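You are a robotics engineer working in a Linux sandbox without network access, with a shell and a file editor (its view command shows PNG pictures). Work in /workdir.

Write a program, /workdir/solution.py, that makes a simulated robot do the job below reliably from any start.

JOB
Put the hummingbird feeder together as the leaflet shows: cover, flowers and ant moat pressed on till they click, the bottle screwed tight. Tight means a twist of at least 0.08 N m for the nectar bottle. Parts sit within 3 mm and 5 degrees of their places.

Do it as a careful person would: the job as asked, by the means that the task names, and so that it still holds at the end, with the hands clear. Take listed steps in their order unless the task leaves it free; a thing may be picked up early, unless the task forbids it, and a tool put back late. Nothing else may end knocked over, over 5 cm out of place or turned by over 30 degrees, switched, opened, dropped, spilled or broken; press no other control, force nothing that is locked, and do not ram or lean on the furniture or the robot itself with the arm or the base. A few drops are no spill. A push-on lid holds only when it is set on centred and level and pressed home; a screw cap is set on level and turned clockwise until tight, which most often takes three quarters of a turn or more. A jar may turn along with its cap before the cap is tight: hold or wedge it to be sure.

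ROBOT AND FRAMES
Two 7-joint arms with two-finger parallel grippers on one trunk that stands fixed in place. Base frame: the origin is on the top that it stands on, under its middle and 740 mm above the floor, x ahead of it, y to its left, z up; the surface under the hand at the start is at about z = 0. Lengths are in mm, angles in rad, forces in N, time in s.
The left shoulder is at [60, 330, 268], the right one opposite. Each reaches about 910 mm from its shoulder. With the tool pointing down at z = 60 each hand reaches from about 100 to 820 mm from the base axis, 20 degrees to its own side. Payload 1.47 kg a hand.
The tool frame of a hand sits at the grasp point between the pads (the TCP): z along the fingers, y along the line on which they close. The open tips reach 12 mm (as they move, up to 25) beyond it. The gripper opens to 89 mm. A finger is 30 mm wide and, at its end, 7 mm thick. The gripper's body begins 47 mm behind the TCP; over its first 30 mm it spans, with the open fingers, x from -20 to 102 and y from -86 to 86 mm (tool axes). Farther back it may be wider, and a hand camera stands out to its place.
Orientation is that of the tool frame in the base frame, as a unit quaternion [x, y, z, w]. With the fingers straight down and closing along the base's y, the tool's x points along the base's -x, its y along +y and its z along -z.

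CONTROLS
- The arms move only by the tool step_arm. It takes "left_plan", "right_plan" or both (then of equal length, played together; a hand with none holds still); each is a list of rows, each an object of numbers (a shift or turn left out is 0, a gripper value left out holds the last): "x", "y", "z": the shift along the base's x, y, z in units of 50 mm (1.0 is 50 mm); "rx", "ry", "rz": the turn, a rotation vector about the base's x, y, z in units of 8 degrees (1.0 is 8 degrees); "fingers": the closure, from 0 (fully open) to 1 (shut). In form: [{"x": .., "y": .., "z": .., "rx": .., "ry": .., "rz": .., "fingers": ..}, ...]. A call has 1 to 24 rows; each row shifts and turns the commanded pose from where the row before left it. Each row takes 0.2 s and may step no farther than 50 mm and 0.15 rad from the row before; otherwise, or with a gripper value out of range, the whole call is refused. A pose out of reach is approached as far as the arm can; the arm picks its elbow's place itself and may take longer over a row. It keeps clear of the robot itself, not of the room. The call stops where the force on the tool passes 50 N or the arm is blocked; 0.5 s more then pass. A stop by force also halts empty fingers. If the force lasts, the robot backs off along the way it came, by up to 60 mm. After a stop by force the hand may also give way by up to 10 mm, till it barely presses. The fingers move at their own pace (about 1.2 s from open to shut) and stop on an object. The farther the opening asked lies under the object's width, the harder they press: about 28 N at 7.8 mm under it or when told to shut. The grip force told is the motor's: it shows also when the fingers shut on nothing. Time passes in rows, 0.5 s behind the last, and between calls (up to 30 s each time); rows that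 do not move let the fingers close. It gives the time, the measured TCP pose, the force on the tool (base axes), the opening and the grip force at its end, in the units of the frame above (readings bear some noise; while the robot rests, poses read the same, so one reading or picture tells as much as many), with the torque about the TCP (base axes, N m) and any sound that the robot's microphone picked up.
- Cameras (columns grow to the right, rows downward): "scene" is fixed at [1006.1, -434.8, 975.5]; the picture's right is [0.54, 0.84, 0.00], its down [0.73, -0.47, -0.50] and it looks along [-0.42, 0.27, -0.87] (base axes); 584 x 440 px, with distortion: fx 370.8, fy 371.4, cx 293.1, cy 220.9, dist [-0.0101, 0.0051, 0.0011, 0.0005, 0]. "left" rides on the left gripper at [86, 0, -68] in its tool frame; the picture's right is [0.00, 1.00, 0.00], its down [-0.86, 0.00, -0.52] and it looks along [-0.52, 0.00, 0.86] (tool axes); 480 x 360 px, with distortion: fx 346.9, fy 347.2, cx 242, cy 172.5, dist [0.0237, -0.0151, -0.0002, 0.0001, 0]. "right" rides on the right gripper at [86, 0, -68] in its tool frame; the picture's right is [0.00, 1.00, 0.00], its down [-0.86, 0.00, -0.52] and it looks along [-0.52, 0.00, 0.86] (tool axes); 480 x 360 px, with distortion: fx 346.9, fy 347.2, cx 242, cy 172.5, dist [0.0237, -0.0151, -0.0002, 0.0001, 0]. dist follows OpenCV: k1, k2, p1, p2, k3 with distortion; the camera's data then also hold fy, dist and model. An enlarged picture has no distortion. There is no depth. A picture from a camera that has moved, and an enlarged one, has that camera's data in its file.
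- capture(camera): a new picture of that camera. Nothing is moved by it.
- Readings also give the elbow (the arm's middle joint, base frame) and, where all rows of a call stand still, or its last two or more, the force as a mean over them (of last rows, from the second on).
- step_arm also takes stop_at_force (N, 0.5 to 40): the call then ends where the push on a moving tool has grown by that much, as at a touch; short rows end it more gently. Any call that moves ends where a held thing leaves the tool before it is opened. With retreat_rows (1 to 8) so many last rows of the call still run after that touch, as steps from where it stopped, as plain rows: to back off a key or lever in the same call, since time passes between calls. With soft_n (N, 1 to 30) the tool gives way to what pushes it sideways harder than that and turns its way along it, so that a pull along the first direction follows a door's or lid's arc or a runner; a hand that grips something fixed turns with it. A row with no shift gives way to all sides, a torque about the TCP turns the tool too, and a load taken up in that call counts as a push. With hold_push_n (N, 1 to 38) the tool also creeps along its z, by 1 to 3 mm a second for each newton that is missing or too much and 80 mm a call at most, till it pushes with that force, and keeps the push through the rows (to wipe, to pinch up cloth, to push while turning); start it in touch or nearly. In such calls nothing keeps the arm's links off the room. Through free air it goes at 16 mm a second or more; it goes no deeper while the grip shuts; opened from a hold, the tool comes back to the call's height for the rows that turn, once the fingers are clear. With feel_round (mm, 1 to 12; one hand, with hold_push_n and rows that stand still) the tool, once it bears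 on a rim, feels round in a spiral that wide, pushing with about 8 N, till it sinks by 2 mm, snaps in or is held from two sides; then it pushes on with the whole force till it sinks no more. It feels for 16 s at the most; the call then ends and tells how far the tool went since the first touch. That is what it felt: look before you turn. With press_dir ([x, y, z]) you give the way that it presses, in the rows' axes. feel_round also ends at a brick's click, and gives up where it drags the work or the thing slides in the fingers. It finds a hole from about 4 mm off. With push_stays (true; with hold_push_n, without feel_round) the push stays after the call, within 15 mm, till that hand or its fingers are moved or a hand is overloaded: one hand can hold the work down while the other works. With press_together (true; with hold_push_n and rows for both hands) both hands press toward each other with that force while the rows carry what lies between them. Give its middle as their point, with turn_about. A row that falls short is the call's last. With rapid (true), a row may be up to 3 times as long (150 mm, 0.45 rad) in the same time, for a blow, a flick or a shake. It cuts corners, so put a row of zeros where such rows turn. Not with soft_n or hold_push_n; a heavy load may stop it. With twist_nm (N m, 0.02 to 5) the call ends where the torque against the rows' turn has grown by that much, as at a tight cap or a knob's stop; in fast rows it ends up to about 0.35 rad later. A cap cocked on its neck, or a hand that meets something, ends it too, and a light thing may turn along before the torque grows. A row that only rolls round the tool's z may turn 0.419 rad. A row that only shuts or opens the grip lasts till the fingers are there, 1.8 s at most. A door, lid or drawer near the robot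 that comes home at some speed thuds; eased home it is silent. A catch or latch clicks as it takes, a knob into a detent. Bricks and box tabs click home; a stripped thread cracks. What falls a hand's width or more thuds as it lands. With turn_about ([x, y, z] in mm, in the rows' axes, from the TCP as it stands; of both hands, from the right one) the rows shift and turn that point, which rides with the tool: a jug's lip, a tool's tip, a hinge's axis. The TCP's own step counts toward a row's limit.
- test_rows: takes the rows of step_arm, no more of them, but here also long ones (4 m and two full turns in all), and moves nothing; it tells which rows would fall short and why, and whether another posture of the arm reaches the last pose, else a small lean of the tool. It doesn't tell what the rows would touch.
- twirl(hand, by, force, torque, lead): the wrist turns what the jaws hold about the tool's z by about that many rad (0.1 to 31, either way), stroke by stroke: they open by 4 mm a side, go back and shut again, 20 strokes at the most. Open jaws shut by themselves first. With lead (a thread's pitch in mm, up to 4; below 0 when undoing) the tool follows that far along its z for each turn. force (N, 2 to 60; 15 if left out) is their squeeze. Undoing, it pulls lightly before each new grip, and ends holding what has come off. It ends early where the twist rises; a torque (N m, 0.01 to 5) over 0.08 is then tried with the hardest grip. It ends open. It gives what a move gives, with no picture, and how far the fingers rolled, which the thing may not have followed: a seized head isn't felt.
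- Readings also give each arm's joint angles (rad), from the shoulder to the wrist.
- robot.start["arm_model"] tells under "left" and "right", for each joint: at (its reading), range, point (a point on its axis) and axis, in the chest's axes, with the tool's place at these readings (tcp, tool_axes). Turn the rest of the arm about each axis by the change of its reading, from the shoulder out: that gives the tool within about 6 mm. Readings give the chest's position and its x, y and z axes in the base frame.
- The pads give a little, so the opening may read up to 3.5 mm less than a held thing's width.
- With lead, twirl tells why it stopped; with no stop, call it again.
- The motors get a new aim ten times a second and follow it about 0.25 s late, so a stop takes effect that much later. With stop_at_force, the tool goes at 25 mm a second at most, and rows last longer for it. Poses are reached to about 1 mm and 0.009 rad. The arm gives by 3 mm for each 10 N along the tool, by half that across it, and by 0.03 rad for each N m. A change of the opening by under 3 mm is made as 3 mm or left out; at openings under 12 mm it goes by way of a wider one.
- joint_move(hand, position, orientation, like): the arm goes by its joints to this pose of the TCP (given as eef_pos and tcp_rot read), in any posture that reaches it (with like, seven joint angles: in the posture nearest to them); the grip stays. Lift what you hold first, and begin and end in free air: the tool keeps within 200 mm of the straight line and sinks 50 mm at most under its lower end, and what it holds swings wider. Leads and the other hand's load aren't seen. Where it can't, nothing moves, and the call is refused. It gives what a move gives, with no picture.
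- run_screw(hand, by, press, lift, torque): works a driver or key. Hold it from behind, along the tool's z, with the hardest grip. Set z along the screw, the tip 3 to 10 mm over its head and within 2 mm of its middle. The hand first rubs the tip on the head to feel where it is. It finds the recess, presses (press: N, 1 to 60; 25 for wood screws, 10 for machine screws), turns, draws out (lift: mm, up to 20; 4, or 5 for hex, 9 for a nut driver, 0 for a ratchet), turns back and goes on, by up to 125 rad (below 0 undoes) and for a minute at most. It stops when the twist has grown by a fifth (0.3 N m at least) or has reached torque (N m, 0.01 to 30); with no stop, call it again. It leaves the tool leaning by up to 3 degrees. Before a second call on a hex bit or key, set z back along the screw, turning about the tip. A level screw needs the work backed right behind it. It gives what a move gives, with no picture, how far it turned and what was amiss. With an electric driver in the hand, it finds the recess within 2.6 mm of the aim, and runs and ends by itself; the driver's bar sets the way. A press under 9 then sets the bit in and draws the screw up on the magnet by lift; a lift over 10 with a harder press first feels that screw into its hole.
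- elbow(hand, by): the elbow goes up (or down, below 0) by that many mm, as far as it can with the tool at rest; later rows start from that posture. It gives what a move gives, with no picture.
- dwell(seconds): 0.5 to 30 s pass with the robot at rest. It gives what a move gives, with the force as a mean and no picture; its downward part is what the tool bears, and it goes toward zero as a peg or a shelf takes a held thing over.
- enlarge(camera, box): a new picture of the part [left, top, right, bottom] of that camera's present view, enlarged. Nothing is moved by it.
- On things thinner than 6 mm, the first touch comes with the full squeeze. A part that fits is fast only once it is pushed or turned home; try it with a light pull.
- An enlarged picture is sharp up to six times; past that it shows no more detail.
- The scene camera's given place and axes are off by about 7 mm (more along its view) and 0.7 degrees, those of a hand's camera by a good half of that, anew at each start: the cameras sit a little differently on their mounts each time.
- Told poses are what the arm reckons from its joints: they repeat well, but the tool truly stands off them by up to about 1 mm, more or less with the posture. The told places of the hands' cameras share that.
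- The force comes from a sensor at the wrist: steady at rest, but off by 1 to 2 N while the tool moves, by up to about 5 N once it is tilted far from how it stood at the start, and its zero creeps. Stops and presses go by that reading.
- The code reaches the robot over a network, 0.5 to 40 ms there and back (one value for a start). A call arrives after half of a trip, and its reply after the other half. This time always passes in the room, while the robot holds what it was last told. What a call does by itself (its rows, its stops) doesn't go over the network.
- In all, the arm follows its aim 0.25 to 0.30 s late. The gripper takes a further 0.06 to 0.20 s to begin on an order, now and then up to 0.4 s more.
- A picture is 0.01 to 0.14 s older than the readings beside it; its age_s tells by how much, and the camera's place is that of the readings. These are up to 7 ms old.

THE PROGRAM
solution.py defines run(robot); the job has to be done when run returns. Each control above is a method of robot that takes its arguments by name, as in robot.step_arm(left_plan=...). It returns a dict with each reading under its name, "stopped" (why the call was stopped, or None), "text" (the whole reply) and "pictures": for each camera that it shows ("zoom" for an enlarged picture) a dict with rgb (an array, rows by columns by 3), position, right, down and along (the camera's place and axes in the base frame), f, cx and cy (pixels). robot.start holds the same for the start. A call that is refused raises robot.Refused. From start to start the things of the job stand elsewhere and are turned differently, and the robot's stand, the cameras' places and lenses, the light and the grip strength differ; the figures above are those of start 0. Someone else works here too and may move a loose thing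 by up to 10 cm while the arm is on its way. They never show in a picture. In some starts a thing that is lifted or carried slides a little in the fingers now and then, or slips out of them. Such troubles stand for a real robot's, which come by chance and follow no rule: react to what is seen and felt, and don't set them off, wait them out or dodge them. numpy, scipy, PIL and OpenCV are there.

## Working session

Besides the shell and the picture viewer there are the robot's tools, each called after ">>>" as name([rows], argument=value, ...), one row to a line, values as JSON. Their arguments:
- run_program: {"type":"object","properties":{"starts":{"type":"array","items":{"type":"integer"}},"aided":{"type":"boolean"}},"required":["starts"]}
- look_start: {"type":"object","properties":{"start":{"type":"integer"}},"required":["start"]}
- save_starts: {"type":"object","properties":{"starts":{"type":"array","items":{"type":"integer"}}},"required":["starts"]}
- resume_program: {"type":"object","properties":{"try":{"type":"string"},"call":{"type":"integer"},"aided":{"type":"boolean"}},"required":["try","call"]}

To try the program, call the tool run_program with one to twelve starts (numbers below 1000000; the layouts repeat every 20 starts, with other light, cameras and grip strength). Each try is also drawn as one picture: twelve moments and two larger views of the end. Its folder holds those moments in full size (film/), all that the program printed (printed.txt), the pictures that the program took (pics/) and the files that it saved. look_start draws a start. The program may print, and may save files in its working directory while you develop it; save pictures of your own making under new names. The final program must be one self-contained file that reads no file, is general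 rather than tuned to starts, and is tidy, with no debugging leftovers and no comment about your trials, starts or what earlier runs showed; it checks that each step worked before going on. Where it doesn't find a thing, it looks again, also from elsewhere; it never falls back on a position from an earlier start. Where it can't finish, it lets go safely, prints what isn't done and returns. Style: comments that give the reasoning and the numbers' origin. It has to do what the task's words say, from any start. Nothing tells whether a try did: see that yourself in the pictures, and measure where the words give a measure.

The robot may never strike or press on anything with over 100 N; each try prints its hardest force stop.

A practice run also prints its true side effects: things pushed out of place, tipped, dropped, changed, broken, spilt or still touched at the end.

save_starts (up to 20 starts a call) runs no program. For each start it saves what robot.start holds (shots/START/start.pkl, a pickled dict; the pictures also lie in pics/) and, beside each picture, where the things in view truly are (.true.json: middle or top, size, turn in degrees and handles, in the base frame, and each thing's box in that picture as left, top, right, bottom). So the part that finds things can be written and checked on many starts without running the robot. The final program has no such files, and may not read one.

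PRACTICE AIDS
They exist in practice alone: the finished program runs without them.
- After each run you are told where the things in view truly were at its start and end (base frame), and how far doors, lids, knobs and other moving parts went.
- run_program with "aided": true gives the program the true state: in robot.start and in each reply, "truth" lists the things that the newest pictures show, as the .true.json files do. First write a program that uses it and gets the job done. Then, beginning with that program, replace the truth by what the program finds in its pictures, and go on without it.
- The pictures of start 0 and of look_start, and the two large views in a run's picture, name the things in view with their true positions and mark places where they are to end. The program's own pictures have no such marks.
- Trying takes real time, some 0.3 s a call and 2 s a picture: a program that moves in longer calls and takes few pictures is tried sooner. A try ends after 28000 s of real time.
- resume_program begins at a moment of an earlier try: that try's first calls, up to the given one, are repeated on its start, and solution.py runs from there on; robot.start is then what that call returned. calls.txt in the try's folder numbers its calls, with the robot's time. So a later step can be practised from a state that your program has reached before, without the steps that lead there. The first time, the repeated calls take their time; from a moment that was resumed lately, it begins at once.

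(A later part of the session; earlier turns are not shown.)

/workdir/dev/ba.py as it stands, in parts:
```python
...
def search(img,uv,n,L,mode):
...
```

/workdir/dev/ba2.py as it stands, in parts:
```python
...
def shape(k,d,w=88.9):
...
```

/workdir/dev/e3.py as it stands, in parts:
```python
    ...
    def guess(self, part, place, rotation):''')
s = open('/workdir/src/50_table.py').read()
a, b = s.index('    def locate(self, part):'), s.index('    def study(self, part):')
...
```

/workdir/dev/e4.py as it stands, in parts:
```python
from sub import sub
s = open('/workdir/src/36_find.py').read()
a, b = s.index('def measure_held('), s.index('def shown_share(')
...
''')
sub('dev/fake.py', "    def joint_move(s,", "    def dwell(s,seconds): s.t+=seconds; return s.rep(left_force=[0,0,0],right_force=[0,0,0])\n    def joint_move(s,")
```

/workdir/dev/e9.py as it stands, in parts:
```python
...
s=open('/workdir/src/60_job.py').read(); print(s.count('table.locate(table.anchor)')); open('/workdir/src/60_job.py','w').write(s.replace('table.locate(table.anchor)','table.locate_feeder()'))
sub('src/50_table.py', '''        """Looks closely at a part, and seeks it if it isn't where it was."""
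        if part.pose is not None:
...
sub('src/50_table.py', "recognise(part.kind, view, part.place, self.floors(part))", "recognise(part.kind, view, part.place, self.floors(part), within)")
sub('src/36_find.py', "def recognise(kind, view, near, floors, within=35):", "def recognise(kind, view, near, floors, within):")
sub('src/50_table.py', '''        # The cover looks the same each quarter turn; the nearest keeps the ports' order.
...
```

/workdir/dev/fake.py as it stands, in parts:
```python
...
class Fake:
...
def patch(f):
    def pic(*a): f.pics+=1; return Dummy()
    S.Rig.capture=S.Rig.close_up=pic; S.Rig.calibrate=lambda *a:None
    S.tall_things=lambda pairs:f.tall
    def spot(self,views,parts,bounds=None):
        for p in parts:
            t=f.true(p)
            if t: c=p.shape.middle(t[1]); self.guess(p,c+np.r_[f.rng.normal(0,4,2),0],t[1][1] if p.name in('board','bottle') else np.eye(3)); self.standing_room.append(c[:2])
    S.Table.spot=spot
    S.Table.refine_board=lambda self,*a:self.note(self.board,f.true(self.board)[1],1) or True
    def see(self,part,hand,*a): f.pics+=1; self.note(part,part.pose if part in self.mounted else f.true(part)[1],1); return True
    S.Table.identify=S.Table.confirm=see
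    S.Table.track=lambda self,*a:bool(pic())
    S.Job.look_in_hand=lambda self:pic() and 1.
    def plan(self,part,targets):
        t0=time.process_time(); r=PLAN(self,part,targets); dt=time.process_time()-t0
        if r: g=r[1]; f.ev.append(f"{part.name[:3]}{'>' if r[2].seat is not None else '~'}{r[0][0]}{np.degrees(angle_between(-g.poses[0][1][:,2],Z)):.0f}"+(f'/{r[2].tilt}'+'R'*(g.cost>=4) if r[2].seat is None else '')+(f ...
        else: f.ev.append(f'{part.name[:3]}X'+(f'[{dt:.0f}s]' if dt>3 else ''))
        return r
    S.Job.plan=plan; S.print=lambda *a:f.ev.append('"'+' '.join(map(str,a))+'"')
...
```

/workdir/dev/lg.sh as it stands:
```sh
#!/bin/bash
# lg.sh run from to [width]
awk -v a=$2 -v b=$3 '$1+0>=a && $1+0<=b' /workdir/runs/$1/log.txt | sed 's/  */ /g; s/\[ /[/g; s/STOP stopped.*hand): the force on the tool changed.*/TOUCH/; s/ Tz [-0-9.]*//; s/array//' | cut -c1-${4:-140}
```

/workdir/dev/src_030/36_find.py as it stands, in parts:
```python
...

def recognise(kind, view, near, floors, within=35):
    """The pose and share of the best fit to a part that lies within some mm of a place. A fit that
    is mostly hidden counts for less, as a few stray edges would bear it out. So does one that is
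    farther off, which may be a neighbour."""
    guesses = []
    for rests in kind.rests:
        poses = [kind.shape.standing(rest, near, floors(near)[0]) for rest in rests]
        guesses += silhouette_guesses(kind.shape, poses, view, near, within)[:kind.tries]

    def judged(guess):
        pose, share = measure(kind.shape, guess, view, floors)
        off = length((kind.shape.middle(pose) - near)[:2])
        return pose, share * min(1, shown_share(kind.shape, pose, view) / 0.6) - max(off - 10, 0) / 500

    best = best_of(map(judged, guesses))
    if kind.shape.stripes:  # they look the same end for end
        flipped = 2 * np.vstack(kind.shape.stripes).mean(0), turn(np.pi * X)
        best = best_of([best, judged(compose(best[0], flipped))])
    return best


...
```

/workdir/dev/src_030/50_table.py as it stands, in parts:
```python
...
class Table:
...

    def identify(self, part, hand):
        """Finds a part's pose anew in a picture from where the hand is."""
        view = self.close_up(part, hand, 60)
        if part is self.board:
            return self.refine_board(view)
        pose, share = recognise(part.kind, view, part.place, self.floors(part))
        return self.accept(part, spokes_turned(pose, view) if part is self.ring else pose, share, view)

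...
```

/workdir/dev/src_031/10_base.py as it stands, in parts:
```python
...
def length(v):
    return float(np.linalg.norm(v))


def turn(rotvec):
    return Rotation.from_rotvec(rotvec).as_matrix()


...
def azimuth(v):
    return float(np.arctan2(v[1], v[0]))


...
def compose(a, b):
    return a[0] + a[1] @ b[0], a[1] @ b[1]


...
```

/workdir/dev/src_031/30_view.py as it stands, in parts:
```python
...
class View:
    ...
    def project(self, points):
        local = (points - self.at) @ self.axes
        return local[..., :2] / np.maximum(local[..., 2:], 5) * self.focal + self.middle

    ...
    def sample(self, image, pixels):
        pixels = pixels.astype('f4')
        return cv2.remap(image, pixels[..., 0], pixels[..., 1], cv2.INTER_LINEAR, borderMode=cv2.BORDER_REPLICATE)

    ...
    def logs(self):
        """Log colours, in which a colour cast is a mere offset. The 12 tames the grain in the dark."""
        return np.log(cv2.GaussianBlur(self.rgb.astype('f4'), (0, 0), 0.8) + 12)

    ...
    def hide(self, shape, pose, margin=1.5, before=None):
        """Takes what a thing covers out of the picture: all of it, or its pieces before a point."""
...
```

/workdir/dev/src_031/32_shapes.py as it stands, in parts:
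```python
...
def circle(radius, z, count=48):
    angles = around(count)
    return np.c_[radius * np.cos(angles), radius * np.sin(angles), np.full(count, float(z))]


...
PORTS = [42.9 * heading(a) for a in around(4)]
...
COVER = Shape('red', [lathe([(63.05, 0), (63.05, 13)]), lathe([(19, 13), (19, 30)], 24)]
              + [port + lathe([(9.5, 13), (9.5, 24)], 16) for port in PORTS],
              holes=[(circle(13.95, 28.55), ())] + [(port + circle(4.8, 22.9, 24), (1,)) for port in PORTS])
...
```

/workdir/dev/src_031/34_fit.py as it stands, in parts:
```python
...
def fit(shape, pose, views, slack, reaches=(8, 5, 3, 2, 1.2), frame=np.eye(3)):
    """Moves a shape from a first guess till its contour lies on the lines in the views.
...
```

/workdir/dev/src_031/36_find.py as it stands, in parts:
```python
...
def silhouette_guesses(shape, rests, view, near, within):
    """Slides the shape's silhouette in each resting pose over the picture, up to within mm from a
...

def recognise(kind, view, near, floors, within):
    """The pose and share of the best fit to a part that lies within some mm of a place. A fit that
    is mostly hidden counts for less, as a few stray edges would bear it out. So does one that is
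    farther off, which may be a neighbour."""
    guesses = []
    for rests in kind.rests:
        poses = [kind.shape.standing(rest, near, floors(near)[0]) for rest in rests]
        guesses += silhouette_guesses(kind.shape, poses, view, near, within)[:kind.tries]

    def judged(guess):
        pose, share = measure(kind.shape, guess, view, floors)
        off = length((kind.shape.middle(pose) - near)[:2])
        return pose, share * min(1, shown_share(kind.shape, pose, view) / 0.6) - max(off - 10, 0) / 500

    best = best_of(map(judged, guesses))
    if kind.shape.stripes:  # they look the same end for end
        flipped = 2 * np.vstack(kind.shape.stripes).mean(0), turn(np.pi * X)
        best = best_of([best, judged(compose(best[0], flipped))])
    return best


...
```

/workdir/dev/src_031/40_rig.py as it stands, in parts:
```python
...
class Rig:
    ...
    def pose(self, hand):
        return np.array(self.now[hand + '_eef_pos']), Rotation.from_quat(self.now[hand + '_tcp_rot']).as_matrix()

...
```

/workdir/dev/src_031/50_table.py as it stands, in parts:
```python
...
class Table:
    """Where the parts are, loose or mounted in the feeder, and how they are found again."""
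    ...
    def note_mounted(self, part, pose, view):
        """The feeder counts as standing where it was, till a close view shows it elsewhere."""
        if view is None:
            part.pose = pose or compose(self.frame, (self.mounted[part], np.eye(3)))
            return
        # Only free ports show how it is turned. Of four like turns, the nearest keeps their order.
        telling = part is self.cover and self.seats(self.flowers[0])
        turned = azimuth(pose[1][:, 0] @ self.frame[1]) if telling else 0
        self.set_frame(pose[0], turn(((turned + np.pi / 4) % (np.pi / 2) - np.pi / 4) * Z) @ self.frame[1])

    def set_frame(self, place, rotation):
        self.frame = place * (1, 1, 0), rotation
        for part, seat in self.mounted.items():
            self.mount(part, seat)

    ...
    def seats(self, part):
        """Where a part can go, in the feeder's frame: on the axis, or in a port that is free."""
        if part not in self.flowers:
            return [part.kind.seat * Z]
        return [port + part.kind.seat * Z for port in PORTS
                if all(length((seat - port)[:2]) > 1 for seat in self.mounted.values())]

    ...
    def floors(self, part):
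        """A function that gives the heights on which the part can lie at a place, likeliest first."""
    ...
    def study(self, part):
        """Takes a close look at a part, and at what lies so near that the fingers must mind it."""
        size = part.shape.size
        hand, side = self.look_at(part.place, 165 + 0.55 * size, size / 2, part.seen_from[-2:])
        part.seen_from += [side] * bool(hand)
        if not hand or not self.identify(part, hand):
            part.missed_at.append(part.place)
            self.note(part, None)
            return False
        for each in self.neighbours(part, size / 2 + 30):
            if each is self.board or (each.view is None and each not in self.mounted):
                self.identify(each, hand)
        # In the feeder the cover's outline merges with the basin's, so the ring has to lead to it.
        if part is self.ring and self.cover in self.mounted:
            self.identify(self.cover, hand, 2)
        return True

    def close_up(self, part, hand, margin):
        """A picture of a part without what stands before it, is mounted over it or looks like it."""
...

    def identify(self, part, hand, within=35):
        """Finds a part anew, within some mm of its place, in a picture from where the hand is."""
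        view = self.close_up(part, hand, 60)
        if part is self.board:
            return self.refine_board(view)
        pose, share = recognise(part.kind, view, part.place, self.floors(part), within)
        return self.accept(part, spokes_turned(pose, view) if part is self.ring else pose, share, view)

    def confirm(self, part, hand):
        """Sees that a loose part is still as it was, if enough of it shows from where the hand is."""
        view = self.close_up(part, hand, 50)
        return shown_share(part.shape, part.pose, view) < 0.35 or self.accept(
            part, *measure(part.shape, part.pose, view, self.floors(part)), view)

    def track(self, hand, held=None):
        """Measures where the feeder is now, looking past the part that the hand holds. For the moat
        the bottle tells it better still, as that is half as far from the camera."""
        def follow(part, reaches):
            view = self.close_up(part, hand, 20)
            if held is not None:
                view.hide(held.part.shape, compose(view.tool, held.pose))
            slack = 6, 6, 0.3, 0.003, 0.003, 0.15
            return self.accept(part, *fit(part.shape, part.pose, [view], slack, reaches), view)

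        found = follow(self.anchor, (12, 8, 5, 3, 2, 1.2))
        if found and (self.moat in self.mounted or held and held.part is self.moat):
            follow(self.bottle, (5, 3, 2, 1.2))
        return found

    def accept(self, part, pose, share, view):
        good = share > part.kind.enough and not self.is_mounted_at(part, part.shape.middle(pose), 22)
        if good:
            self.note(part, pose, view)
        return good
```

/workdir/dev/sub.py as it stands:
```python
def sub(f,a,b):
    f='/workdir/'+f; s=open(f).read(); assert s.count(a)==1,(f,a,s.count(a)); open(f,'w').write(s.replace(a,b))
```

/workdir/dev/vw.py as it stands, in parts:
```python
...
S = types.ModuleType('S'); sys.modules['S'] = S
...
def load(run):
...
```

View /workdir/v/a.png

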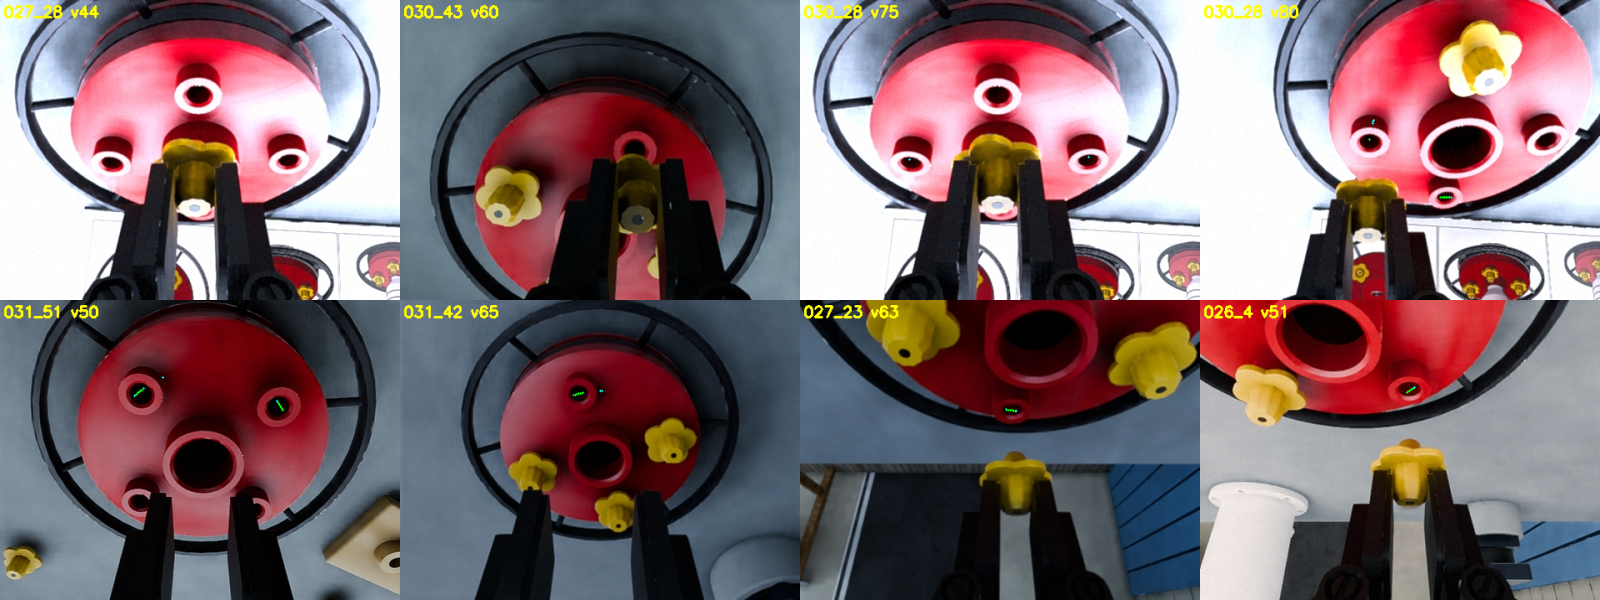

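```bash
cd /workdir && export PYTHONPATH=dev:$PYTHONPATH; python3 - <<'EOF'
from sub import sub
open('/workdir/src/36_find.py','a').write('''

def ports_turned(pose, before, view, free_ports):
    """The cover's rotation, which its round outline doesn't show but the holes of its free ports
    do. With no hole in sight it is as before. The fitted pose is the finer, if it agrees."""
    places = pose[0] + circle(42.9, 23.5, 360) @ before.T
    rim, hole = (view.sample(view.logs.max(-1), view.project(places[:, None] + circle(radius, 0, 12)))
                 for radius in (7.2, 2.5))
    # A hole is less than half as bright as its rim; a shadow on the cover is not.
    dark = np.clip(np.sort(rim, 1)[:, 1] - hole.mean(1) - 0.6, 0, 0.4)
    turns = np.arange(-180, 180)
    scores = sum((dark[(turns + round(np.degrees(azimuth(port)))) % 360] for port in free_ports), 0.0 * turns)
    scores = np.convolve(scores, np.hanning(13), 'same') * (1 - np.abs(turns) / 240)
    seen = turn(np.radians(turns[scores.argmax()] * (scores.max() > 0.5)) * Z) @ before
    finer = (azimuth(pose[1][:, 0] @ seen) + np.pi / 4) % (np.pi / 2) - np.pi / 4
    return turn(finer * (abs(finer) < 0.06) * Z) @ seen
''')
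sub('src/50_table.py','''        # Only free ports show how it is turned. Of four like turns, the nearest keeps their order.
        telling = part is self.cover and self.seats(self.flowers[0])
        turned = azimuth(pose[1][:, 0] @ self.frame[1]) if telling else 0
        self.set_frame(pose[0], turn(((turned + np.pi / 4) % (np.pi / 2) - np.pi / 4) * Z) @ self.frame[1])
''','''        rotation, free_ports = self.frame[1], self.seats(self.flowers[0])
        if part is self.cover and free_ports:
            rotation = ports_turned(pose, rotation, view, free_ports)
        self.set_frame(pose[0], rotation)
''')
sub('src/36_find.py','''    scores = sum((dark[(turns + round(np.degrees(azimuth(port)))) % 360] for port in free_ports), 0.0 * turns)
''','''    scores = sum(dark[(turns + round(np.degrees(azimuth(port)))) % 360] for port in free_ports)
''')
sub('src/50_table.py','''            self.identify(self.cover, hand, 2)
''','''            self.follow(self.cover, hand, (3, 2, 1.2))
''')
sub('src/50_table.py','''    def identify(self, part, hand, within=35):
        """Finds a part anew, within some mm of its place, in a picture from where the hand is."""
''','''    def identify(self, part, hand):
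        """Finds a part anew, at or near its place, in a picture from where the hand is."""
''')
sub('src/50_table.py','self.floors(part), within)','self.floors(part))')
sub('src/36_find.py','def recognise(kind, view, near, floors, within):','def recognise(kind, view, near, floors, within=35):')
s=open('/workdir/src/50_table.py').read()
a=s.index('    def track(self'); b=s.index('    def accept(self')
s=s[:a]+'''    def follow(self, part, hand, reaches, held=None):
        """Measures a mounted part anew, looking past the part that the hand holds."""
        view = self.close_up(part, hand, 20)
        if held is not None:
            view.hide(held.part.shape, compose(view.tool, held.pose))
        slack = 6, 6, 0.3, 0.003, 0.003, 0.15  # it may have slid or turned, but stands level
        return self.accept(part, *fit(part.shape, part.pose, [view], slack, reaches), view)

    def track(self, hand, held=None):
        """Measures where the feeder is now. For the moat the bottle tells it better still, as that
        is half as far from the camera."""
        found = self.follow(self.anchor, hand, (12, 8, 5, 3, 2, 1.2), held)
        if found and (self.moat in self.mounted or held and held.part is self.moat):
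            self.follow(self.bottle, hand, (5, 3, 2, 1.2), held)
        return found

'''+s[b:]
open('/workdir/src/50_table.py','w').write(s)
EOF
python3 - <<'EOF'
from yaw2 import *
import collections
res=collections.defaultdict(list)
for n,(run,d,f,c,taken) in enumerate(D):
    if all(taken): continue
    v=view(d); true=np.radians(c['yaw']+45); free=[S.PORTS[k] for k in range(4) if not taken[k]]
    for off in (0,8,-15,30):
        before=S.turn((true+np.radians(off))*S.Z)
        R=S.ports_turned((f['pose'][0],before),before,v,free)
        res[off].append((round(float((np.degrees(S.azimuth(R[:,0])-true)+180)%360-180),1),run[:3]+'_'+run[9:],d['id']))
for off,r in res.items():
    print(off,np.percentile([abs(x[0]) for x in r],(50,90,98)),[x for x in r if abs(x[0])>3.5])
EOF
```

```text
0 [0. 0. 0.] []
8 [0.   1.   1.64] [(8.0, '030_43', 60), (8.0, '031_54', 61), (8.0, '031_54', 88)]
-15 [0.   1.   1.64] [(-15.0, '030_43', 60), (-15.0, '031_54', 61), (-15.0, '031_54', 88)]
30 [0.   1.   1.64] [(30.0, '030_43', 60), (30.0, '031_54', 61), (30.0, '031_54', 88)]
```

```bash
cd /workdir && export PYTHONPATH=dev:$PYTHONPATH; python3 - <<'EOF'
from sub import sub
s=open('/workdir/src/36_find.py').read()
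s=s[:s.index('def ports_turned')]+'''def ports_turned(pose, before, view, free_ports):
    """The cover's rotation, which its round outline doesn't show, but the holes of its free ports
    do. With no hole in sight it is as before. The fitted pose is the finer, if it agrees."""
    places = pose[0] + circle(42.9, 23.5, 360) @ before.T
    rim, hole = (view.sample(view.logs.max(-1), view.project(places[:, None] + circle(radius, 0, 12)))
                 for radius in (7.2, 2.5))
    # A hole is about half as bright as its rim at the most; a shadow on the cover is lighter.
    dark = np.clip(np.sort(rim, 1)[:, 1] - hole.mean(1) - 0.6, 0, 0.4)
    degrees, scores = np.arange(-180, 180), np.zeros(360)
    for port in free_ports:
        scores += dark[(degrees + round(np.degrees(azimuth(port)))) % 360]
    # Of turns that fit alike, the smallest keeps the ports' order.
    scores = np.convolve(scores, np.hanning(13), 'same') * (1 - np.abs(degrees) / 240)
    if scores.max() < 0.5:
        return before
    seen = turn(np.radians(degrees[scores.argmax()]) * Z) @ before
    finer = (azimuth(pose[1][:, 0] @ seen) + np.pi / 4) % (np.pi / 2) - np.pi / 4
    return turn(finer * Z) @ seen if abs(finer) < 0.06 else seen
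'''
open('/workdir/src/36_find.py','w').write(s)
sub('src/50_table.py','''        if view is None:
            part.pose = pose or compose(self.frame, (self.mounted[part], np.eye(3)))
            return
        rotation, free_ports = self.frame[1], self.seats(self.flowers[0])
        if part is self.cover and free_ports:
            rotation = ports_turned(pose, rotation, view, free_ports)
        self.set_frame(pose[0], rotation)
''','''        if view is None:
            part.pose = pose or compose(self.frame, (self.mounted[part], np.eye(3)))
        else:
            self.set_frame(pose[0], turn(azimuth(pose[1][:, 0]) * Z) if part is self.cover else self.frame[1])
''')
sub('src/50_table.py','''        slack = 6, 6, 0.3, 0.003, 0.003, 0.15  # it may have slid or turned, but stands level
        return self.accept(part, *fit(part.shape, part.pose, [view], slack, reaches), view)
''','''        level = 6, 6, 0.3, 0.003, 0.003  # the feeder may have slid or turned, but not tipped
        pose, share = fit(part.shape, part.pose, [view], (*level, 0.15), reaches)
        if part is self.cover:
            rotation = ports_turned(pose, self.frame[1], view, self.seats(self.flowers[0]))
            pose, share = fit(COVER, (pose[0], rotation), [view], (*level, 0.001), (2, 1.2))
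        return self.accept(part, pose, share, view)
''')
sub('src/36_find.py','def recognise(kind, view, near, floors, within=35):\n    """The pose and share of the best fit to a part that lies within some mm','def recognise(kind, view, near, floors):\n    """The pose and share of the best fit to a part that lies within 35 mm')
sub('src/36_find.py','silhouette_guesses(kind.shape, poses, view, near, within)[:kind.tries]','silhouette_guesses(kind.shape, poses, view, near, 35)[:kind.tries]')
sub('dev/fake.py',"    S.Table.track=lambda self,*a:bool(pic())","    S.Table.track=S.Table.follow=lambda self,*a:bool(pic())")
EOF
python3 - <<'EOF'
from yaw2 import *
import collections
res=collections.defaultdict(list); rng=np.random.default_rng(0)
for n,(run,d,f,c,taken) in enumerate(D):
    if all(taken): continue
    v=view(d); v.robot_mask=np.unpackbits(f['mask'])[:v.rgb.shape[0]*v.rgb.shape[1]].reshape(v.rgb.shape[:2]); true=np.radians(c['yaw']+45); free=[S.PORTS[k] for k in range(4) if not taken[k]]
    for off in (0,8,-15,30):
        before=S.turn((true+np.radians(off))*S.Z); level=6,6,.3,.003,.003
        p,s=S.fit(S.COVER,(f['pose'][0]+np.r_[rng.normal(0,1,2),0],before),[v],(*level,.15),(12,8,5,3,2,1.2) if f['name'][0]!='i' else (3,2,1.2))
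        p,s=S.fit(S.COVER,(p[0],S.ports_turned(p,before,v,free)),[v],(*level,.001),(2,1.2))
        res[off].append((round(float((np.degrees(S.azimuth(p[1][:,0])-true)+180)%360-180),1),round(s,2),round(S.length(p[0]-f['pose'][0]),1),run[:3]+'_'+run[9:],d['id']))
for off,r in res.items():
    print(off,np.percentile([abs(x[0]) for x in r],(50,90,98)),np.percentile([x[1] for x in r],(0,5,50)),np.percentile([x[2] for x in r],(50,95,100)),[x for x in r if abs(x[0])>3 or x[2]>1.5])
EOF
dev/lg.sh 031_start42 205 275 150 | grep -v "joint_move<leg<leg\|REFUSED\|dwell"| grep -v " fingers<\| line<"
```

```text
0 [0.2  0.52 0.99] [0.76 0.9  0.99] [0.2 0.5 1. ] []
8 [0.3  1.   2.51] [0.43 0.9  0.99] [0.2 0.5 3.8] [(8.0, 0.76, 0.0, '030_43', 60), (8.0, 0.9, 0.1, '031_54', 61), (8.0, 0.95, 0.2, '031_54', 88), (8.0, 0.43, 3.8, '031_54', 94)]
-15 [0.  1.  2.7] [0.4  0.89 0.99] [0.2 0.5 3.7] [(-3.1, 0.95, 0.2, '026_1', 54), (-2.0, 0.85, 1.6, '027_26', 63), (-15.0, 0.84, 0.0, '030_43', 60), (-0.0, 0.85, 1.6, '031_51', 44), (-15.0, 0.82, 0.1, '031_54', 61), (-15.0, 0.89, 0.2, '031_54', 88), (-15.0, 0.4, 3.7, '031_54', 94)]
30 [0. 1. 2.] [0.4  0.89 0.99] [0.2 0.5 3.8] [(-2.0, 0.85, 1.6, '027_26', 63), (0.0, 0.62, 2.2, '030_43', 60), (-0.0, 0.86, 1.6, '031_51', 44), (30.0, 0.65, 0.1, '031_54', 61), (30.0, 0.67, 0.1, '031_54', 88), (30.0, 0.4, 3.8, '031_54', 94)]
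205.6 #201 feel<lower<insert l [189.5 -96.9 100. ] tilt 14 F [0.2 -0.2 -0.1] w 13.7 q7 -1.32 
207.0 #202 feel<lower<insert l [188.3 -96.9 87.6] tilt 14 F [0. -0.2 1.1] w 13.7 q7 -1.29 TOUCH
213.3 #208 joint_move<leg<reach l [456.2 292.8 101.4] tilt 1 F [0.5 0. 0.4] w 24.4 q7 -1.17 
213.3 SEE identify flower v63 [469.2 244.5 13.1] tilt 168.7 low -0.0 share 0.52 err [-0.8 0.5 1.1] tilt 42 LOW
216.8 #210 joint_move<leg<reach l [242.1 -105.5 187.2] tilt 1 F [0.3 0.3 0.2] w 24.4 q7 -0.13 
216.8 SEE identify ring v64 [217.2 -67. 27.2] tilt 0.0 low 18.1 share 1.00 err [-0.8 -1. -0.8] tilt 0 
216.8 SEE identify cover v65 [217.7 -68.2 44.9] tilt 0.0 low 29.9 share 0.96 err [-0.3 -2.2 -0.1] tilt 0 
219.8 #213 joint_move<leg<reach l [454.1 172.8 277.5] tilt 1 F [0.5 -0.2 0. ] w 24.4 q7 1.21 
219.8 SPOT flower [467.4 236.2 12.3] v66
221.8 #215 joint_move<leg<reach l [444.1 222.8 96.3] tilt 13 F [0.7 0. 0. ] w 24.4 q7 1.98 
221.8 SEE identify flower v67 [469.1 241.9 12.4] tilt 41.4 low 0.0 share 0.98 err [-0.9 -2.1 0.4] tilt 42 
221.8 PLAN flower ('left', 'grip 3', ([248.6, -98. , 45. ]), 0.0, True) cpu 0.1
225.8 #218 joint_move<leg<reach l [482.8 270.3 90.6] tilt 15 F [0.7 -0.3 -0.1] w 24.4 q7 2.74 
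225.8 SEE confirm flower v68 [469.6 243.4 12.2] tilt 41.5 low -0.3 share 1.00 err [-0.4 -0.6 0.2] tilt 42 
228.3 #221 feel<pick<bring l [483.1 265.1 65.2] tilt 15 F [0.6 0. -0.1] w 24.4 q7 2.78 TOUCH
228.3 PRINT the flowers: the fingers met something on their way to the flower
229.2 #222 joint_move<leg<reach l [483.1 265.8 104.9] tilt 15 F [0.5 -0.2 -0.1] w 24.4 q7 2.73 
231.5 #223 joint_move<leg<reach l [469.3 237.5 100.6] tilt 1 F [0.2 0.2 0.3] w 24.4 q7 1.39 
231.5 SEE identify flower v69 [470. 242. 12.4] tilt 41.4 low -0.0 share 1.00 err [0. -2. 0.4] tilt 42 
231.5 PLAN flower ('left', 'grip 5', ([248.6, -98. , 45. ]), 0.0, True) cpu 0.3
235.4 #226 joint_move<leg<reach l [471.1 261.1 91.4] tilt 10 F [0.2 -0.2 0. ] w 24.4 q7 2.50 
235.4 SEE confirm flower v70 [469.7 243. 12.3] tilt 41.4 low -0.0 share 1.00 err [-0.3 -1. 0.3] tilt 42 
238.1 #229 feel<pick<bring l [476.3 257.8 63.2] tilt 10 F [0.4 -0.3 0.2] w 24.4 q7 2.51 TOUCH
238.1 PRINT the flowers: the fingers met something on their way to the flower
241.4 #230 feel<recover<persist l [466.1 266.2 131.8] tilt 10 F [0.7 -0.1 -0.1] w 24.4 q7 2.46 
245.8 #231 joint_move<leg<reach l [474. 245.9 141.4] tilt 1 F [0.4 -0.1 -0.2] w 24.4 q7 -0.73 
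246.8 #232 joint_move<leg<reach l [474. 246.5 100.9] tilt 1 F [0.7 -0.4 -0.5] w 24.4 q7 -0.75 
246.8 SEE identify flower v71 [470.7 242.8 11.7] tilt 42.8 low -0.9 share 1.00 err [0.7 -1.2 -0.3] tilt 42 
246.8 PLAN flower ('left', 'grip 6', ([248.6, -98. , 45. ]), 0.0, True) cpu 0.4
250.0 #235 joint_move<leg<reach l [480.4 255.4 131.8] tilt 0 F [0.3 0. 0.2] w 24.4 q7 -1.07 
251.0 #236 joint_move<leg<reach l [480.8 255.8 91.1] tilt 0 F [0.4 -0.1 0.3] w 24.4 q7 -1.07 
251.0 SEE confirm flower v72 [471.2 243.1 12.3] tilt 42.7 low -0.2 share 0.97 err [1.2 -0.9 0.3] tilt 42 
253.7 #239 feel<pick<bring l [482.1 254.4 60.9] tilt 0 F [0.3 -0.9 1.3] w 24.4 q7 -1.05 TOUCH
253.7 PRINT the flowers: the fingers met something on their way to the flower
257.1 #240 feel<recover<persist l [481.5 254.9 130.3] tilt 1 F [0.4 -0.3 -0.4] w 24.4 q7 -1.04 
259.3 #241 joint_move<leg<reach l [468.7 247.9 101.5] tilt 1 F [0.7 -0.4 0.4] w 24.4 q7 -2.32 
259.3 SEE identify flower v73 [470.4 243.9 12.3] tilt 41.3 low -0.1 share 0.95 err [0.4 -0.1 0.3] tilt 42 
261.3 #243 joint_move<leg<reach l [405.1 333.2 136.8] tilt 1 F [0.6 0. 0. ] w 24.4 q7 -2.11 
261.3 SEE identify moat v74 [480.3 301.3 27.8] tilt 0.0 low -0.2 share 0.88 err [-0.7 0.3 -0.2] tilt 0 
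261.3 PLAN moat ('left', 'grip 0', ([370., 180., 0.]), 0.0, False) cpu 0.1
264.5 #246 joint_move<leg<reach l [480.1 301.1 93.4] tilt 0 F [-0.8 -0.1 -0.1] w 69.9 q7 -2.66 
264.5 SEE confirm moat v75 [480.4 300.8 27.9] tilt 0.0 low -0.2 share 0.99 err [-0.6 -0.2 -0.1] tilt 0 
267.8 #249 feel<pick<move l [480.9 300.5 37.8] tilt 0 F [0.3 -0.3 -0.2] w 69.9 q7 -2.66 
270.2 HAND moat v76 d [-0.6 -0.1 0.6] [0. 0.2 0. ] share 0.94 err [0.9 -0.9 -0.3] tilt 0 
271.5 #253 joint_move<leg<reach l [369.4 180.1 76.6] tilt 0 F [0.6 0.1 0.2] w 55.2 q7 -2.41 
273.6 #254 feel<put_down<move l [370.6 180. 38.5] tilt 0 F [0.6 -0.4 0.4] w 55.2 q7 -2.41 
```

```bash
cd /workdir && grep -n "moat" runs/031_start42/log.txt | head -8 | sed 's/  */ /g' | cut -c1-150; dev/lg.sh 031_start42 120 135 150 | grep -v "REFUSED\|dwell"; export PYTHONPATH=dev:$PYTHONPATH; python3 - <<'EOF'
from vw import *
V,F=load('031_start42'); last=None
for i,d in V.items():
    m=[t['centre'] for t in d['truth'] if 'moat' in t['name']]
    if m and m!=last: print(i,d['t'],m); last=m
EOF
dev/lg.sh 031_start51 75 152 140 | grep -v "joint_move<leg<leg\|REFUSED\|dwell"| grep -v " fingers<"
```

```text
28: 33.4 SPOT moat [414. 318. 28.] v12
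153:161.1 SEE identify moat v50 [427.4 278.2 27. ] tilt 90.0 low 0.0 share -0.05 err [-49.6 -23.8 -1. ] tilt 0 LOW
252:261.3 SEE identify moat v74 [480.3 301.3 27.8] tilt 0.0 low -0.2 share 0.88 err [-0.7 0.3 -0.2] tilt 0 
253:261.3 PLAN moat ('left', 'grip 0', array([370., 180., 0.]), 0.0, False) cpu 0.1
256:264.5 SEE confirm moat v75 [480.4 300.8 27.9] tilt 0.0 low -0.2 share 0.99 err [-0.6 -0.2 -0.1] tilt 0 
261:270.2 HAND moat v76 d [-0.6 -0.1 0.6] [0. 0.2 0. ] share 0.94 err [ 0.9 -0.9 -0.3] tilt 0 
357:410.1 SEE identify moat v91 [370.8 179.1 27.8] tilt 0.0 low -0.2 share 0.98 err [-0.2 -1.9 -0.2] tilt 0 
358:410.1 PLAN moat ('left', 'grip 1', array([219.1, -68.1, 152. ]), 0.0, True) cpu 0.2
122.7 #116 fingers<pick<bring l [398.4 508.7 101.3] tilt 1 F [0.3 0. 0.3] w 25.2 q7 2.08 
124.0 #117 joint_move<leg<reach l [387.5 507.6 94.3] tilt 14 F [0. 0.4 0.4] w 25.2 q7 2.10 
124.0 SEE confirm flower v41 [394. 521.1 12.3] tilt 0.0 low -0.1 share 0.99 err [0. -0.9 -0.7] tilt 0 
124.9 #119 line<pick<bring l [388.5 510.1 84.7] tilt 14 F [0.4 0.4 0.3] w 25.2 q7 2.11 
127.2 #120 feel<pick<bring l [394. 519.9 40.5] tilt 14 F [0. 0. -0.1] w 25.2 q7 1.95 
128.6 #121 fingers<pick<bring l [394. 519.9 40.5] tilt 14 F [0.3 0.2 -0.1] w 14.1 q7 1.95 
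129.8 #122 line<lift<pick l [394.4 519.2 95.7] tilt 14 F [0.4 0.4 0.1] w 14.1 q7 2.15 
129.8 HAND flower v42 d [-0.8 -0.1 0.4] [-0. -0. -0.2] share 0.83 err [0.5 0.4 -0.9] tilt 1 
131.8 #124 joint_move<leg<reach l [452.5 285.2 103.4] tilt 13 F [-0.1 -4.4 0.6] w 0.0 q7 1.83 STOP stopped (left hand): the held thing left the tool; 
131.8 PRINT the flowers: the left arm was stopped: stopped (left hand): the held thing left the tool; the commanded pose is now the measured one
133.1 #125 fingers<release<recover l [453.1 294.6 103.9] tilt 13 F [0.9 0.1 0.4] w 24.8 q7 1.83 
134.1 #126 line<release<recover l [443.8 275.7 156.7] tilt 13 F [0.4 -0.1 0.4] w 24.8 q7 1.87 
1 5.0 [[415.0, 321.0, 28.0]]
43 136.3 [[477.0, 302.0, 28.0]]
69 231.5 [[478.0, 301.0, 28.0]]
71 246.8 [[480.0, 301.0, 28.0]]
73 259.3 [[481.0, 301.0, 28.0]]
76 270.2 [[480.0, 302.0, 83.0]]
77 280.2 [[371.0, 181.0, 28.0]]
93 420.3 [[370.0, 181.0, 82.0]]
94 424.5 [[220.0, -67.0, 218.0]]
 86.4 #75 joint_move<leg<reach r [3.1 132.5 86.1] tilt 2 F [0.1 0.2 -0.2] w 49.6 q7 0.94 
 90.0 #78 joint_move<leg<reach r [-5.4 137.6 110.9] tilt 1 F [0.1 0.1 -0.4] w 49.6 q7 0.73 
 92.6 PRINT the cover: the right hand finds no way there
 95.7 #81 feel<recover<persist r [9.6 145.8 162.4] tilt 0 F [-0.1 0.2 -0.2] w 49.6 q7 -0.15 right hand out of reach, approached as far as th
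 98.4 #82 joint_move<leg<reach r [70. 81. 82.3] tilt 2 F [0. 0.4 -0.1] w 49.6 q7 0.90 
 99.6 #83 joint_move<leg<reach r [22. 132.9 156.1] tilt 1 F [-0.1 -0.2 -0.6] w 49.6 q7 1.28 
102.0 #84 joint_move<leg<reach r [34.8 119.8 150. ] tilt 1 F [0. 0.1 -0.3] w 49.6 q7 2.69 
102.0 SEE identify cover v31 [18.8 148.4 14.7] tilt 0.0 low -0.3 share 0.97 err [0.8 0.4 -0.3] tilt 0 
102.0 PLAN cover ('right', 'grip 1', ([422.7, 134.3, 30. ]), 0.0, True) cpu 0.4
105.9 #87 joint_move<leg<reach r [41.7 141.8 93.3] tilt 23 F [-0.4 0.2 -0.2] w 49.6 q7 1.29 
105.9 SEE confirm cover v32 [18. 148.7 14.9] tilt 0.0 low -0.1 share 0.98 err [-0. 0.7 -0.1] tilt 0 
106.8 #89 line<pick<bring r [36.5 143.5 84.3] tilt 23 F [-0.3 0.3 -0.1] w 49.6 q7 1.27 
109.2 #90 feel<pick<bring r [19.7 148.4 43. ] tilt 23 F [-0.3 0.3 -0.1] w 49.6 q7 1.22 
111.8 #92 line<lift<pick r [19.8 148. 98.1] tilt 23 F [-0.1 0.1 -0.8] w 37.6 q7 1.33 
111.8 HAND cover v33 d [0.4 0.1 0.5] [-0.1 0.3 0.1] share 0.99 err [1.1 -0.4 -0. ] tilt 0 
114.6 #94 joint_move<leg<reach r [420.7 132.9 146.7] tilt 23 F [0. 0.2 -1.1] w 37.6 q7 2.04 
116.2 #95 joint_move<leg<reach r [422.9 132.4 107. ] tilt 23 F [-0.3 0.1 -1.3] w 37.6 q7 1.97 
116.2 HAND cover v34 d [3.2 -0.1 3.7] [-0. -0.1 -0. ] share 0.96 err [1.1 -1. -0.2] tilt 1 
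116.2 SEE follow ring v35 [422.7 134.3 27.5] tilt 0.0 low 18.4 share 0.00 err [-0.3 -0.7 -0.5] tilt 0 LOW
122.8 #100 joint_move<leg<reach l [382.2 157.2 187.6] tilt 1 F [0.1 0.1 0.2] w 88.8 q7 -2.69 
122.8 SEE identify ring v36 [422.5 135.6 27.2] tilt 0.1 low 18.0 share 0.96 err [-0.5 0.6 -0.8] tilt 0 
125.0 #102 joint_move<leg<reach l [249.4 421.3 557.8] tilt 0 F [0.2 -0.1 -0.2] w 88.8 q7 -2.68 
127.3 PRINT the cover: the right arm was stopped: stopped (right hand): the held thing left the tool; the commanded pose is now the measured
130.7 #106 line<release<recover r [513.9 -207.9 440.5] tilt 14 F [-0.2 0.5 0. ] w 49.6 q7 1.99 
134.0 #107 joint_move<leg<reach r [532.9 -183.4 163.9] tilt 1 F [0.2 0. 0. ] w 49.6 q7 -0.23 
134.0 SEE identify cover v37 [534.1 -191.7 15. ] tilt 0.0 low -0.0 share 0.23 err [-40.9 -28.7 -0. ] tilt 0 LOW
135.9 #109 joint_move<leg<reach r [561.2 -100.6 278. ] tilt 1 F [-0.1 0.2 -0.4] w 49.6 q7 -0.63 
135.9 SPOT cover [574.6 -157.7 15. ] v38
138.1 #111 joint_move<leg<reach r [557.9 -129.5 150.1] tilt 1 F [0. 0.2 -0.2] w 49.6 q7 -1.72 
138.1 SEE identify cover v39 [574. -163.5 14.9] tilt 0.0 low -0.1 share 0.85 err [-1. -0.5 -0.1] tilt 0 
138.1 SEE identify flower v40 [587.3 -54.8 12.2] tilt 0.0 low -0.2 share 1.00 err [-0.7 -1.8 -0.8] tilt 0 
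138.1 PLAN cover ('right', 'grip 2', ([422.5, 135.6, 30. ]), 0.0, True) cpu 0.2
142.2 #115 joint_move<leg<reach r [569.2 -186.8 93.2] tilt 23 F [-0.3 0.2 -0.6] w 49.6 q7 -1.79 
142.2 SEE confirm cover v41 [574.6 -163.1 14.8] tilt 0.0 low -0.3 share 0.99 err [-0.4 -0.1 -0.2] tilt 0 
143.1 #117 line<pick<bring r [569.8 -181.8 84.9] tilt 23 F [-0.4 0.2 -0.5] w 49.6 q7 -1.79 
145.5 #118 feel<pick<bring r [573.3 -164.5 42.1] tilt 23 F [-0.7 1.1 -0.7] w 49.6 q7 -1.86 
148.0 #120 line<lift<pick r [573.8 -164.5 96.8] tilt 23 F [-0.3 0.1 -1.2] w 38.8 q7 -1.73 
148.0 HAND cover v42 d [-0.1 0. 0.6] [-0.2 -0.6 -0.2] share 1.00 err [-0.1 -0.2 -0.8] tilt 0 
149.7 #122 joint_move<leg<reach r [422.1 134.1 147. ] tilt 23 F [-0.1 0.2 -0.5] w 0.0 q7 -1.50 STOP stopped (right hand): the held thing lef
149.7 PRINT the cover: the right arm was stopped: stopped (right hand): the held thing left the tool; the commanded pose is now the measured
```

```bash
cd /workdir && export PYTHONPATH=dev:$PYTHONPATH; python3 - <<'EOF'
from vw import *
import re
for r in sorted(glob.glob('/workdir/runs/0*_start*/views.pkl')):
    run=r.split('/')[-2]
    if run[:3] not in('017','026','027','030','031'): continue
    V,F=load(run); last={}; out=[]
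    log=open(f'/workdir/runs/{run}/log.txt').read().split('\n')
    shuts=[(float(l.split()[0]),np.array(re.search(r'\[([^\]]*)\]',l).group(1).split(),float)) for l in log if 'fingers<pick' in l]
    for i,d in V.items():
        for t in d['truth']:
            n=t['name'].split()[-1]
            if n in('flower','leaflet'): continue
            c=np.array(t['centre'])
            if n in last and np.linalg.norm(c-last[n][1])>30 and not any(last[n][0]-12<=ts<=d['t'] and np.linalg.norm((p-last[n][1])[:2])<110 for ts,p in shuts) and last[n][1][2]<50 and c[2]<50:
                out.append(f"{n} {last[n][0]:.0f}-{d['t']:.0f}s {np.linalg.norm(c-last[n][1]):.0f}mm z{c[2]:.0f}")
            last[n]=(d['t'],c)
    if out: print(run,out)
EOF
```

```text
017_start13 ['basin 316-327s 74mm z20', 'ring 316-327s 74mm z28', 'cover 316-327s 74mm z45']
017_start14 ['basin 231-281s 38mm z48', 'basin 281-286s 60mm z20', 'basin 349-363s 35mm z20', 'ring 349-363s 35mm z28', 'basin 434-441s 41mm z20', 'ring 434-441s 39mm z28', 'cover 434-441s 40mm z46']
017_start9 ['bottle 100-116s 73mm z27']
026_start12 ['basin 460-478s 80mm z20', 'ring 460-478s 83mm z28', 'cover 460-478s 80mm z45']
026_start4 ['moat 100-121s 73mm z28']
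027_start32 ['basin 357-372s 78mm z20', 'ring 357-372s 80mm z28', 'cover 357-372s 78mm z45', 'board 386-416s 56mm z28']
027_start38 ['moat 120-132s 66mm z28']
030_start40 ['cover 80-84s 72mm z15']
030_start42 ['basin 75-78s 141mm z20']
030_start48 ['moat 238-246s 60mm z28']
031_start42 ['moat 130-136s 65mm z28']
031_start59 ['bottle 282-293s 1086mm z-713']
```

```bash
cd /workdir && dev/lg.sh 017_start13 312 332 140 | grep -v "REFUSED\|dwell" | head -30; echo; dev/lg.sh 027_start32 355 374 120 | grep -v "REFUSED\|dwell" | head -14; echo; grep -c "sweep<shove" runs/0{26,27,30,31}*/log.txt | grep -v ":0"
```

```text
313.3 #262 feel<pick<move l [125.1 688.6 34.8] tilt 21 F [0.1 -0.4 0.5] w 71.6 q7 -2.49 
315.2 #263 fingers<pick<move l [125.2 688.6 34.9] tilt 21 F [0. -0.3 0.7] w 52.8 q7 -2.50 
316.2 #264 line<lift<pick l [124.7 688. 89.9] tilt 21 F [-0.3 -0.2 -0.1] w 52.8 q7 -2.41 
316.2 HAND bottle v76 d [-0.4 0.1 0.8] [-0. 0.3 0.2] share 0.85 err [-0.7 -0.1 -1.1] tilt 90 
319.9 #266 leg<reach<carry l [237. 42.2 116.6] tilt 21 F [0.2 0.6 -0.4] w 52.8 q7 -1.84 
320.8 #267 leg<reach<carry l [237.7 41.9 76.8] tilt 22 F [0.1 0. 0.2] w 52.8 q7 -1.96 
323.0 #268 feel<put_down<move l [237.4 42.7 36.3] tilt 21 F [-0.5 0.1 0.7] w 52.8 q7 -2.12 
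324.4 #269 fingers<release<put_down l [237.4 42.7 36.3] tilt 21 F [-0.1 0.5 -0.1] w 72.0 q7 -2.12 
325.7 #270 line<release<put_down l [207.1 36.3 115.1] tilt 21 F [-0.1 0.6 0. ] w 72.0 q7 -1.89 
326.8 #271 leg<reach<aim l [248.2 43.9 164.5] tilt 16 F [0. 0.6 -0.1] w 72.0 q7 -1.87 
326.8 SEE identify bottle v77 [251. 48.3 27. ] tilt 90.0 low -0.1 share 0.97 err [-0. 2.3 -0. ] tilt 90 
326.8 PLAN bottle ('left', 'grip 1', ([342.3, 225.5, 44.5]), 0.0, True) cpu 0.1
328.2 #273 fingers<pick<bring l [248. 43.8 164.7] tilt 16 F [-0.1 0.5 0. ] w 72.0 q7 -1.87 
329.4 #274 leg<reach<pick l [194.6 40.1 105.9] tilt 30 F [0. 0.6 0.3] w 72.0 q7 -2.12 
329.4 SEE confirm bottle v78 [250.1 47. 27. ] tilt 90.0 low -0.0 share 0.95 err [-0.9 1. -0. ] tilt 90 
330.3 #276 line<pick<bring l [198.8 40. 97. ] tilt 29 F [-0.1 1.1 0. ] w 72.0 q7 -2.13 

357.3 #263 leg<reach<aim r [363.7 -220.7 180.3] tilt 1 F [0.8 0.2 -0.1] w 0.0 q7 0.35 
357.3 SEE identify cover v74 [331.6 -220.7 45.3] tilt 0.0 low 30.3 share 0.97 err [-0.4 0.3 0.3] tilt 0 
359.8 #265 fingers<sweep<shove r [364. -221. 180.6] tilt 1 F [0.7 0.2 -0.1] w 88.6 q7 0.35 
362.8 #266 leg<reach<sweep r [258.7 -148.2 97. ] tilt 0 F [1. 0.3 0.2] w 88.6 q7 -1.61 
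365.6 #267 feel<sweep<shove r [258.8 -147.8 42.5] tilt 0 F [0.5 0.2 -0.4] w 88.6 q7 -1.62 
369.7 #268 feel<sweep<shove r [322.3 -211.8 41.9] tilt 0 F [0.3 0.4 -0.4] w 88.9 q7 -1.88 
370.7 #269 line<shift<sweep r [315.7 -204.5 97. ] tilt 0 F [0.2 0.3 -0.5] w 88.6 q7 -1.83 
372.3 #270 leg<reach<aim r [388.7 -279.8 184.7] tilt 16 F [0.6 0.1 -0.4] w 88.6 q7 -1.76 
372.3 SEE identify cover v75 [385.8 -276.3 45.1] tilt 0.0 low 30.1 share 0.99 err [-1.2 0.7 0.1] tilt 0 

runs/026_start12/log.txt:3
runs/027_start32/log.txt:3
```

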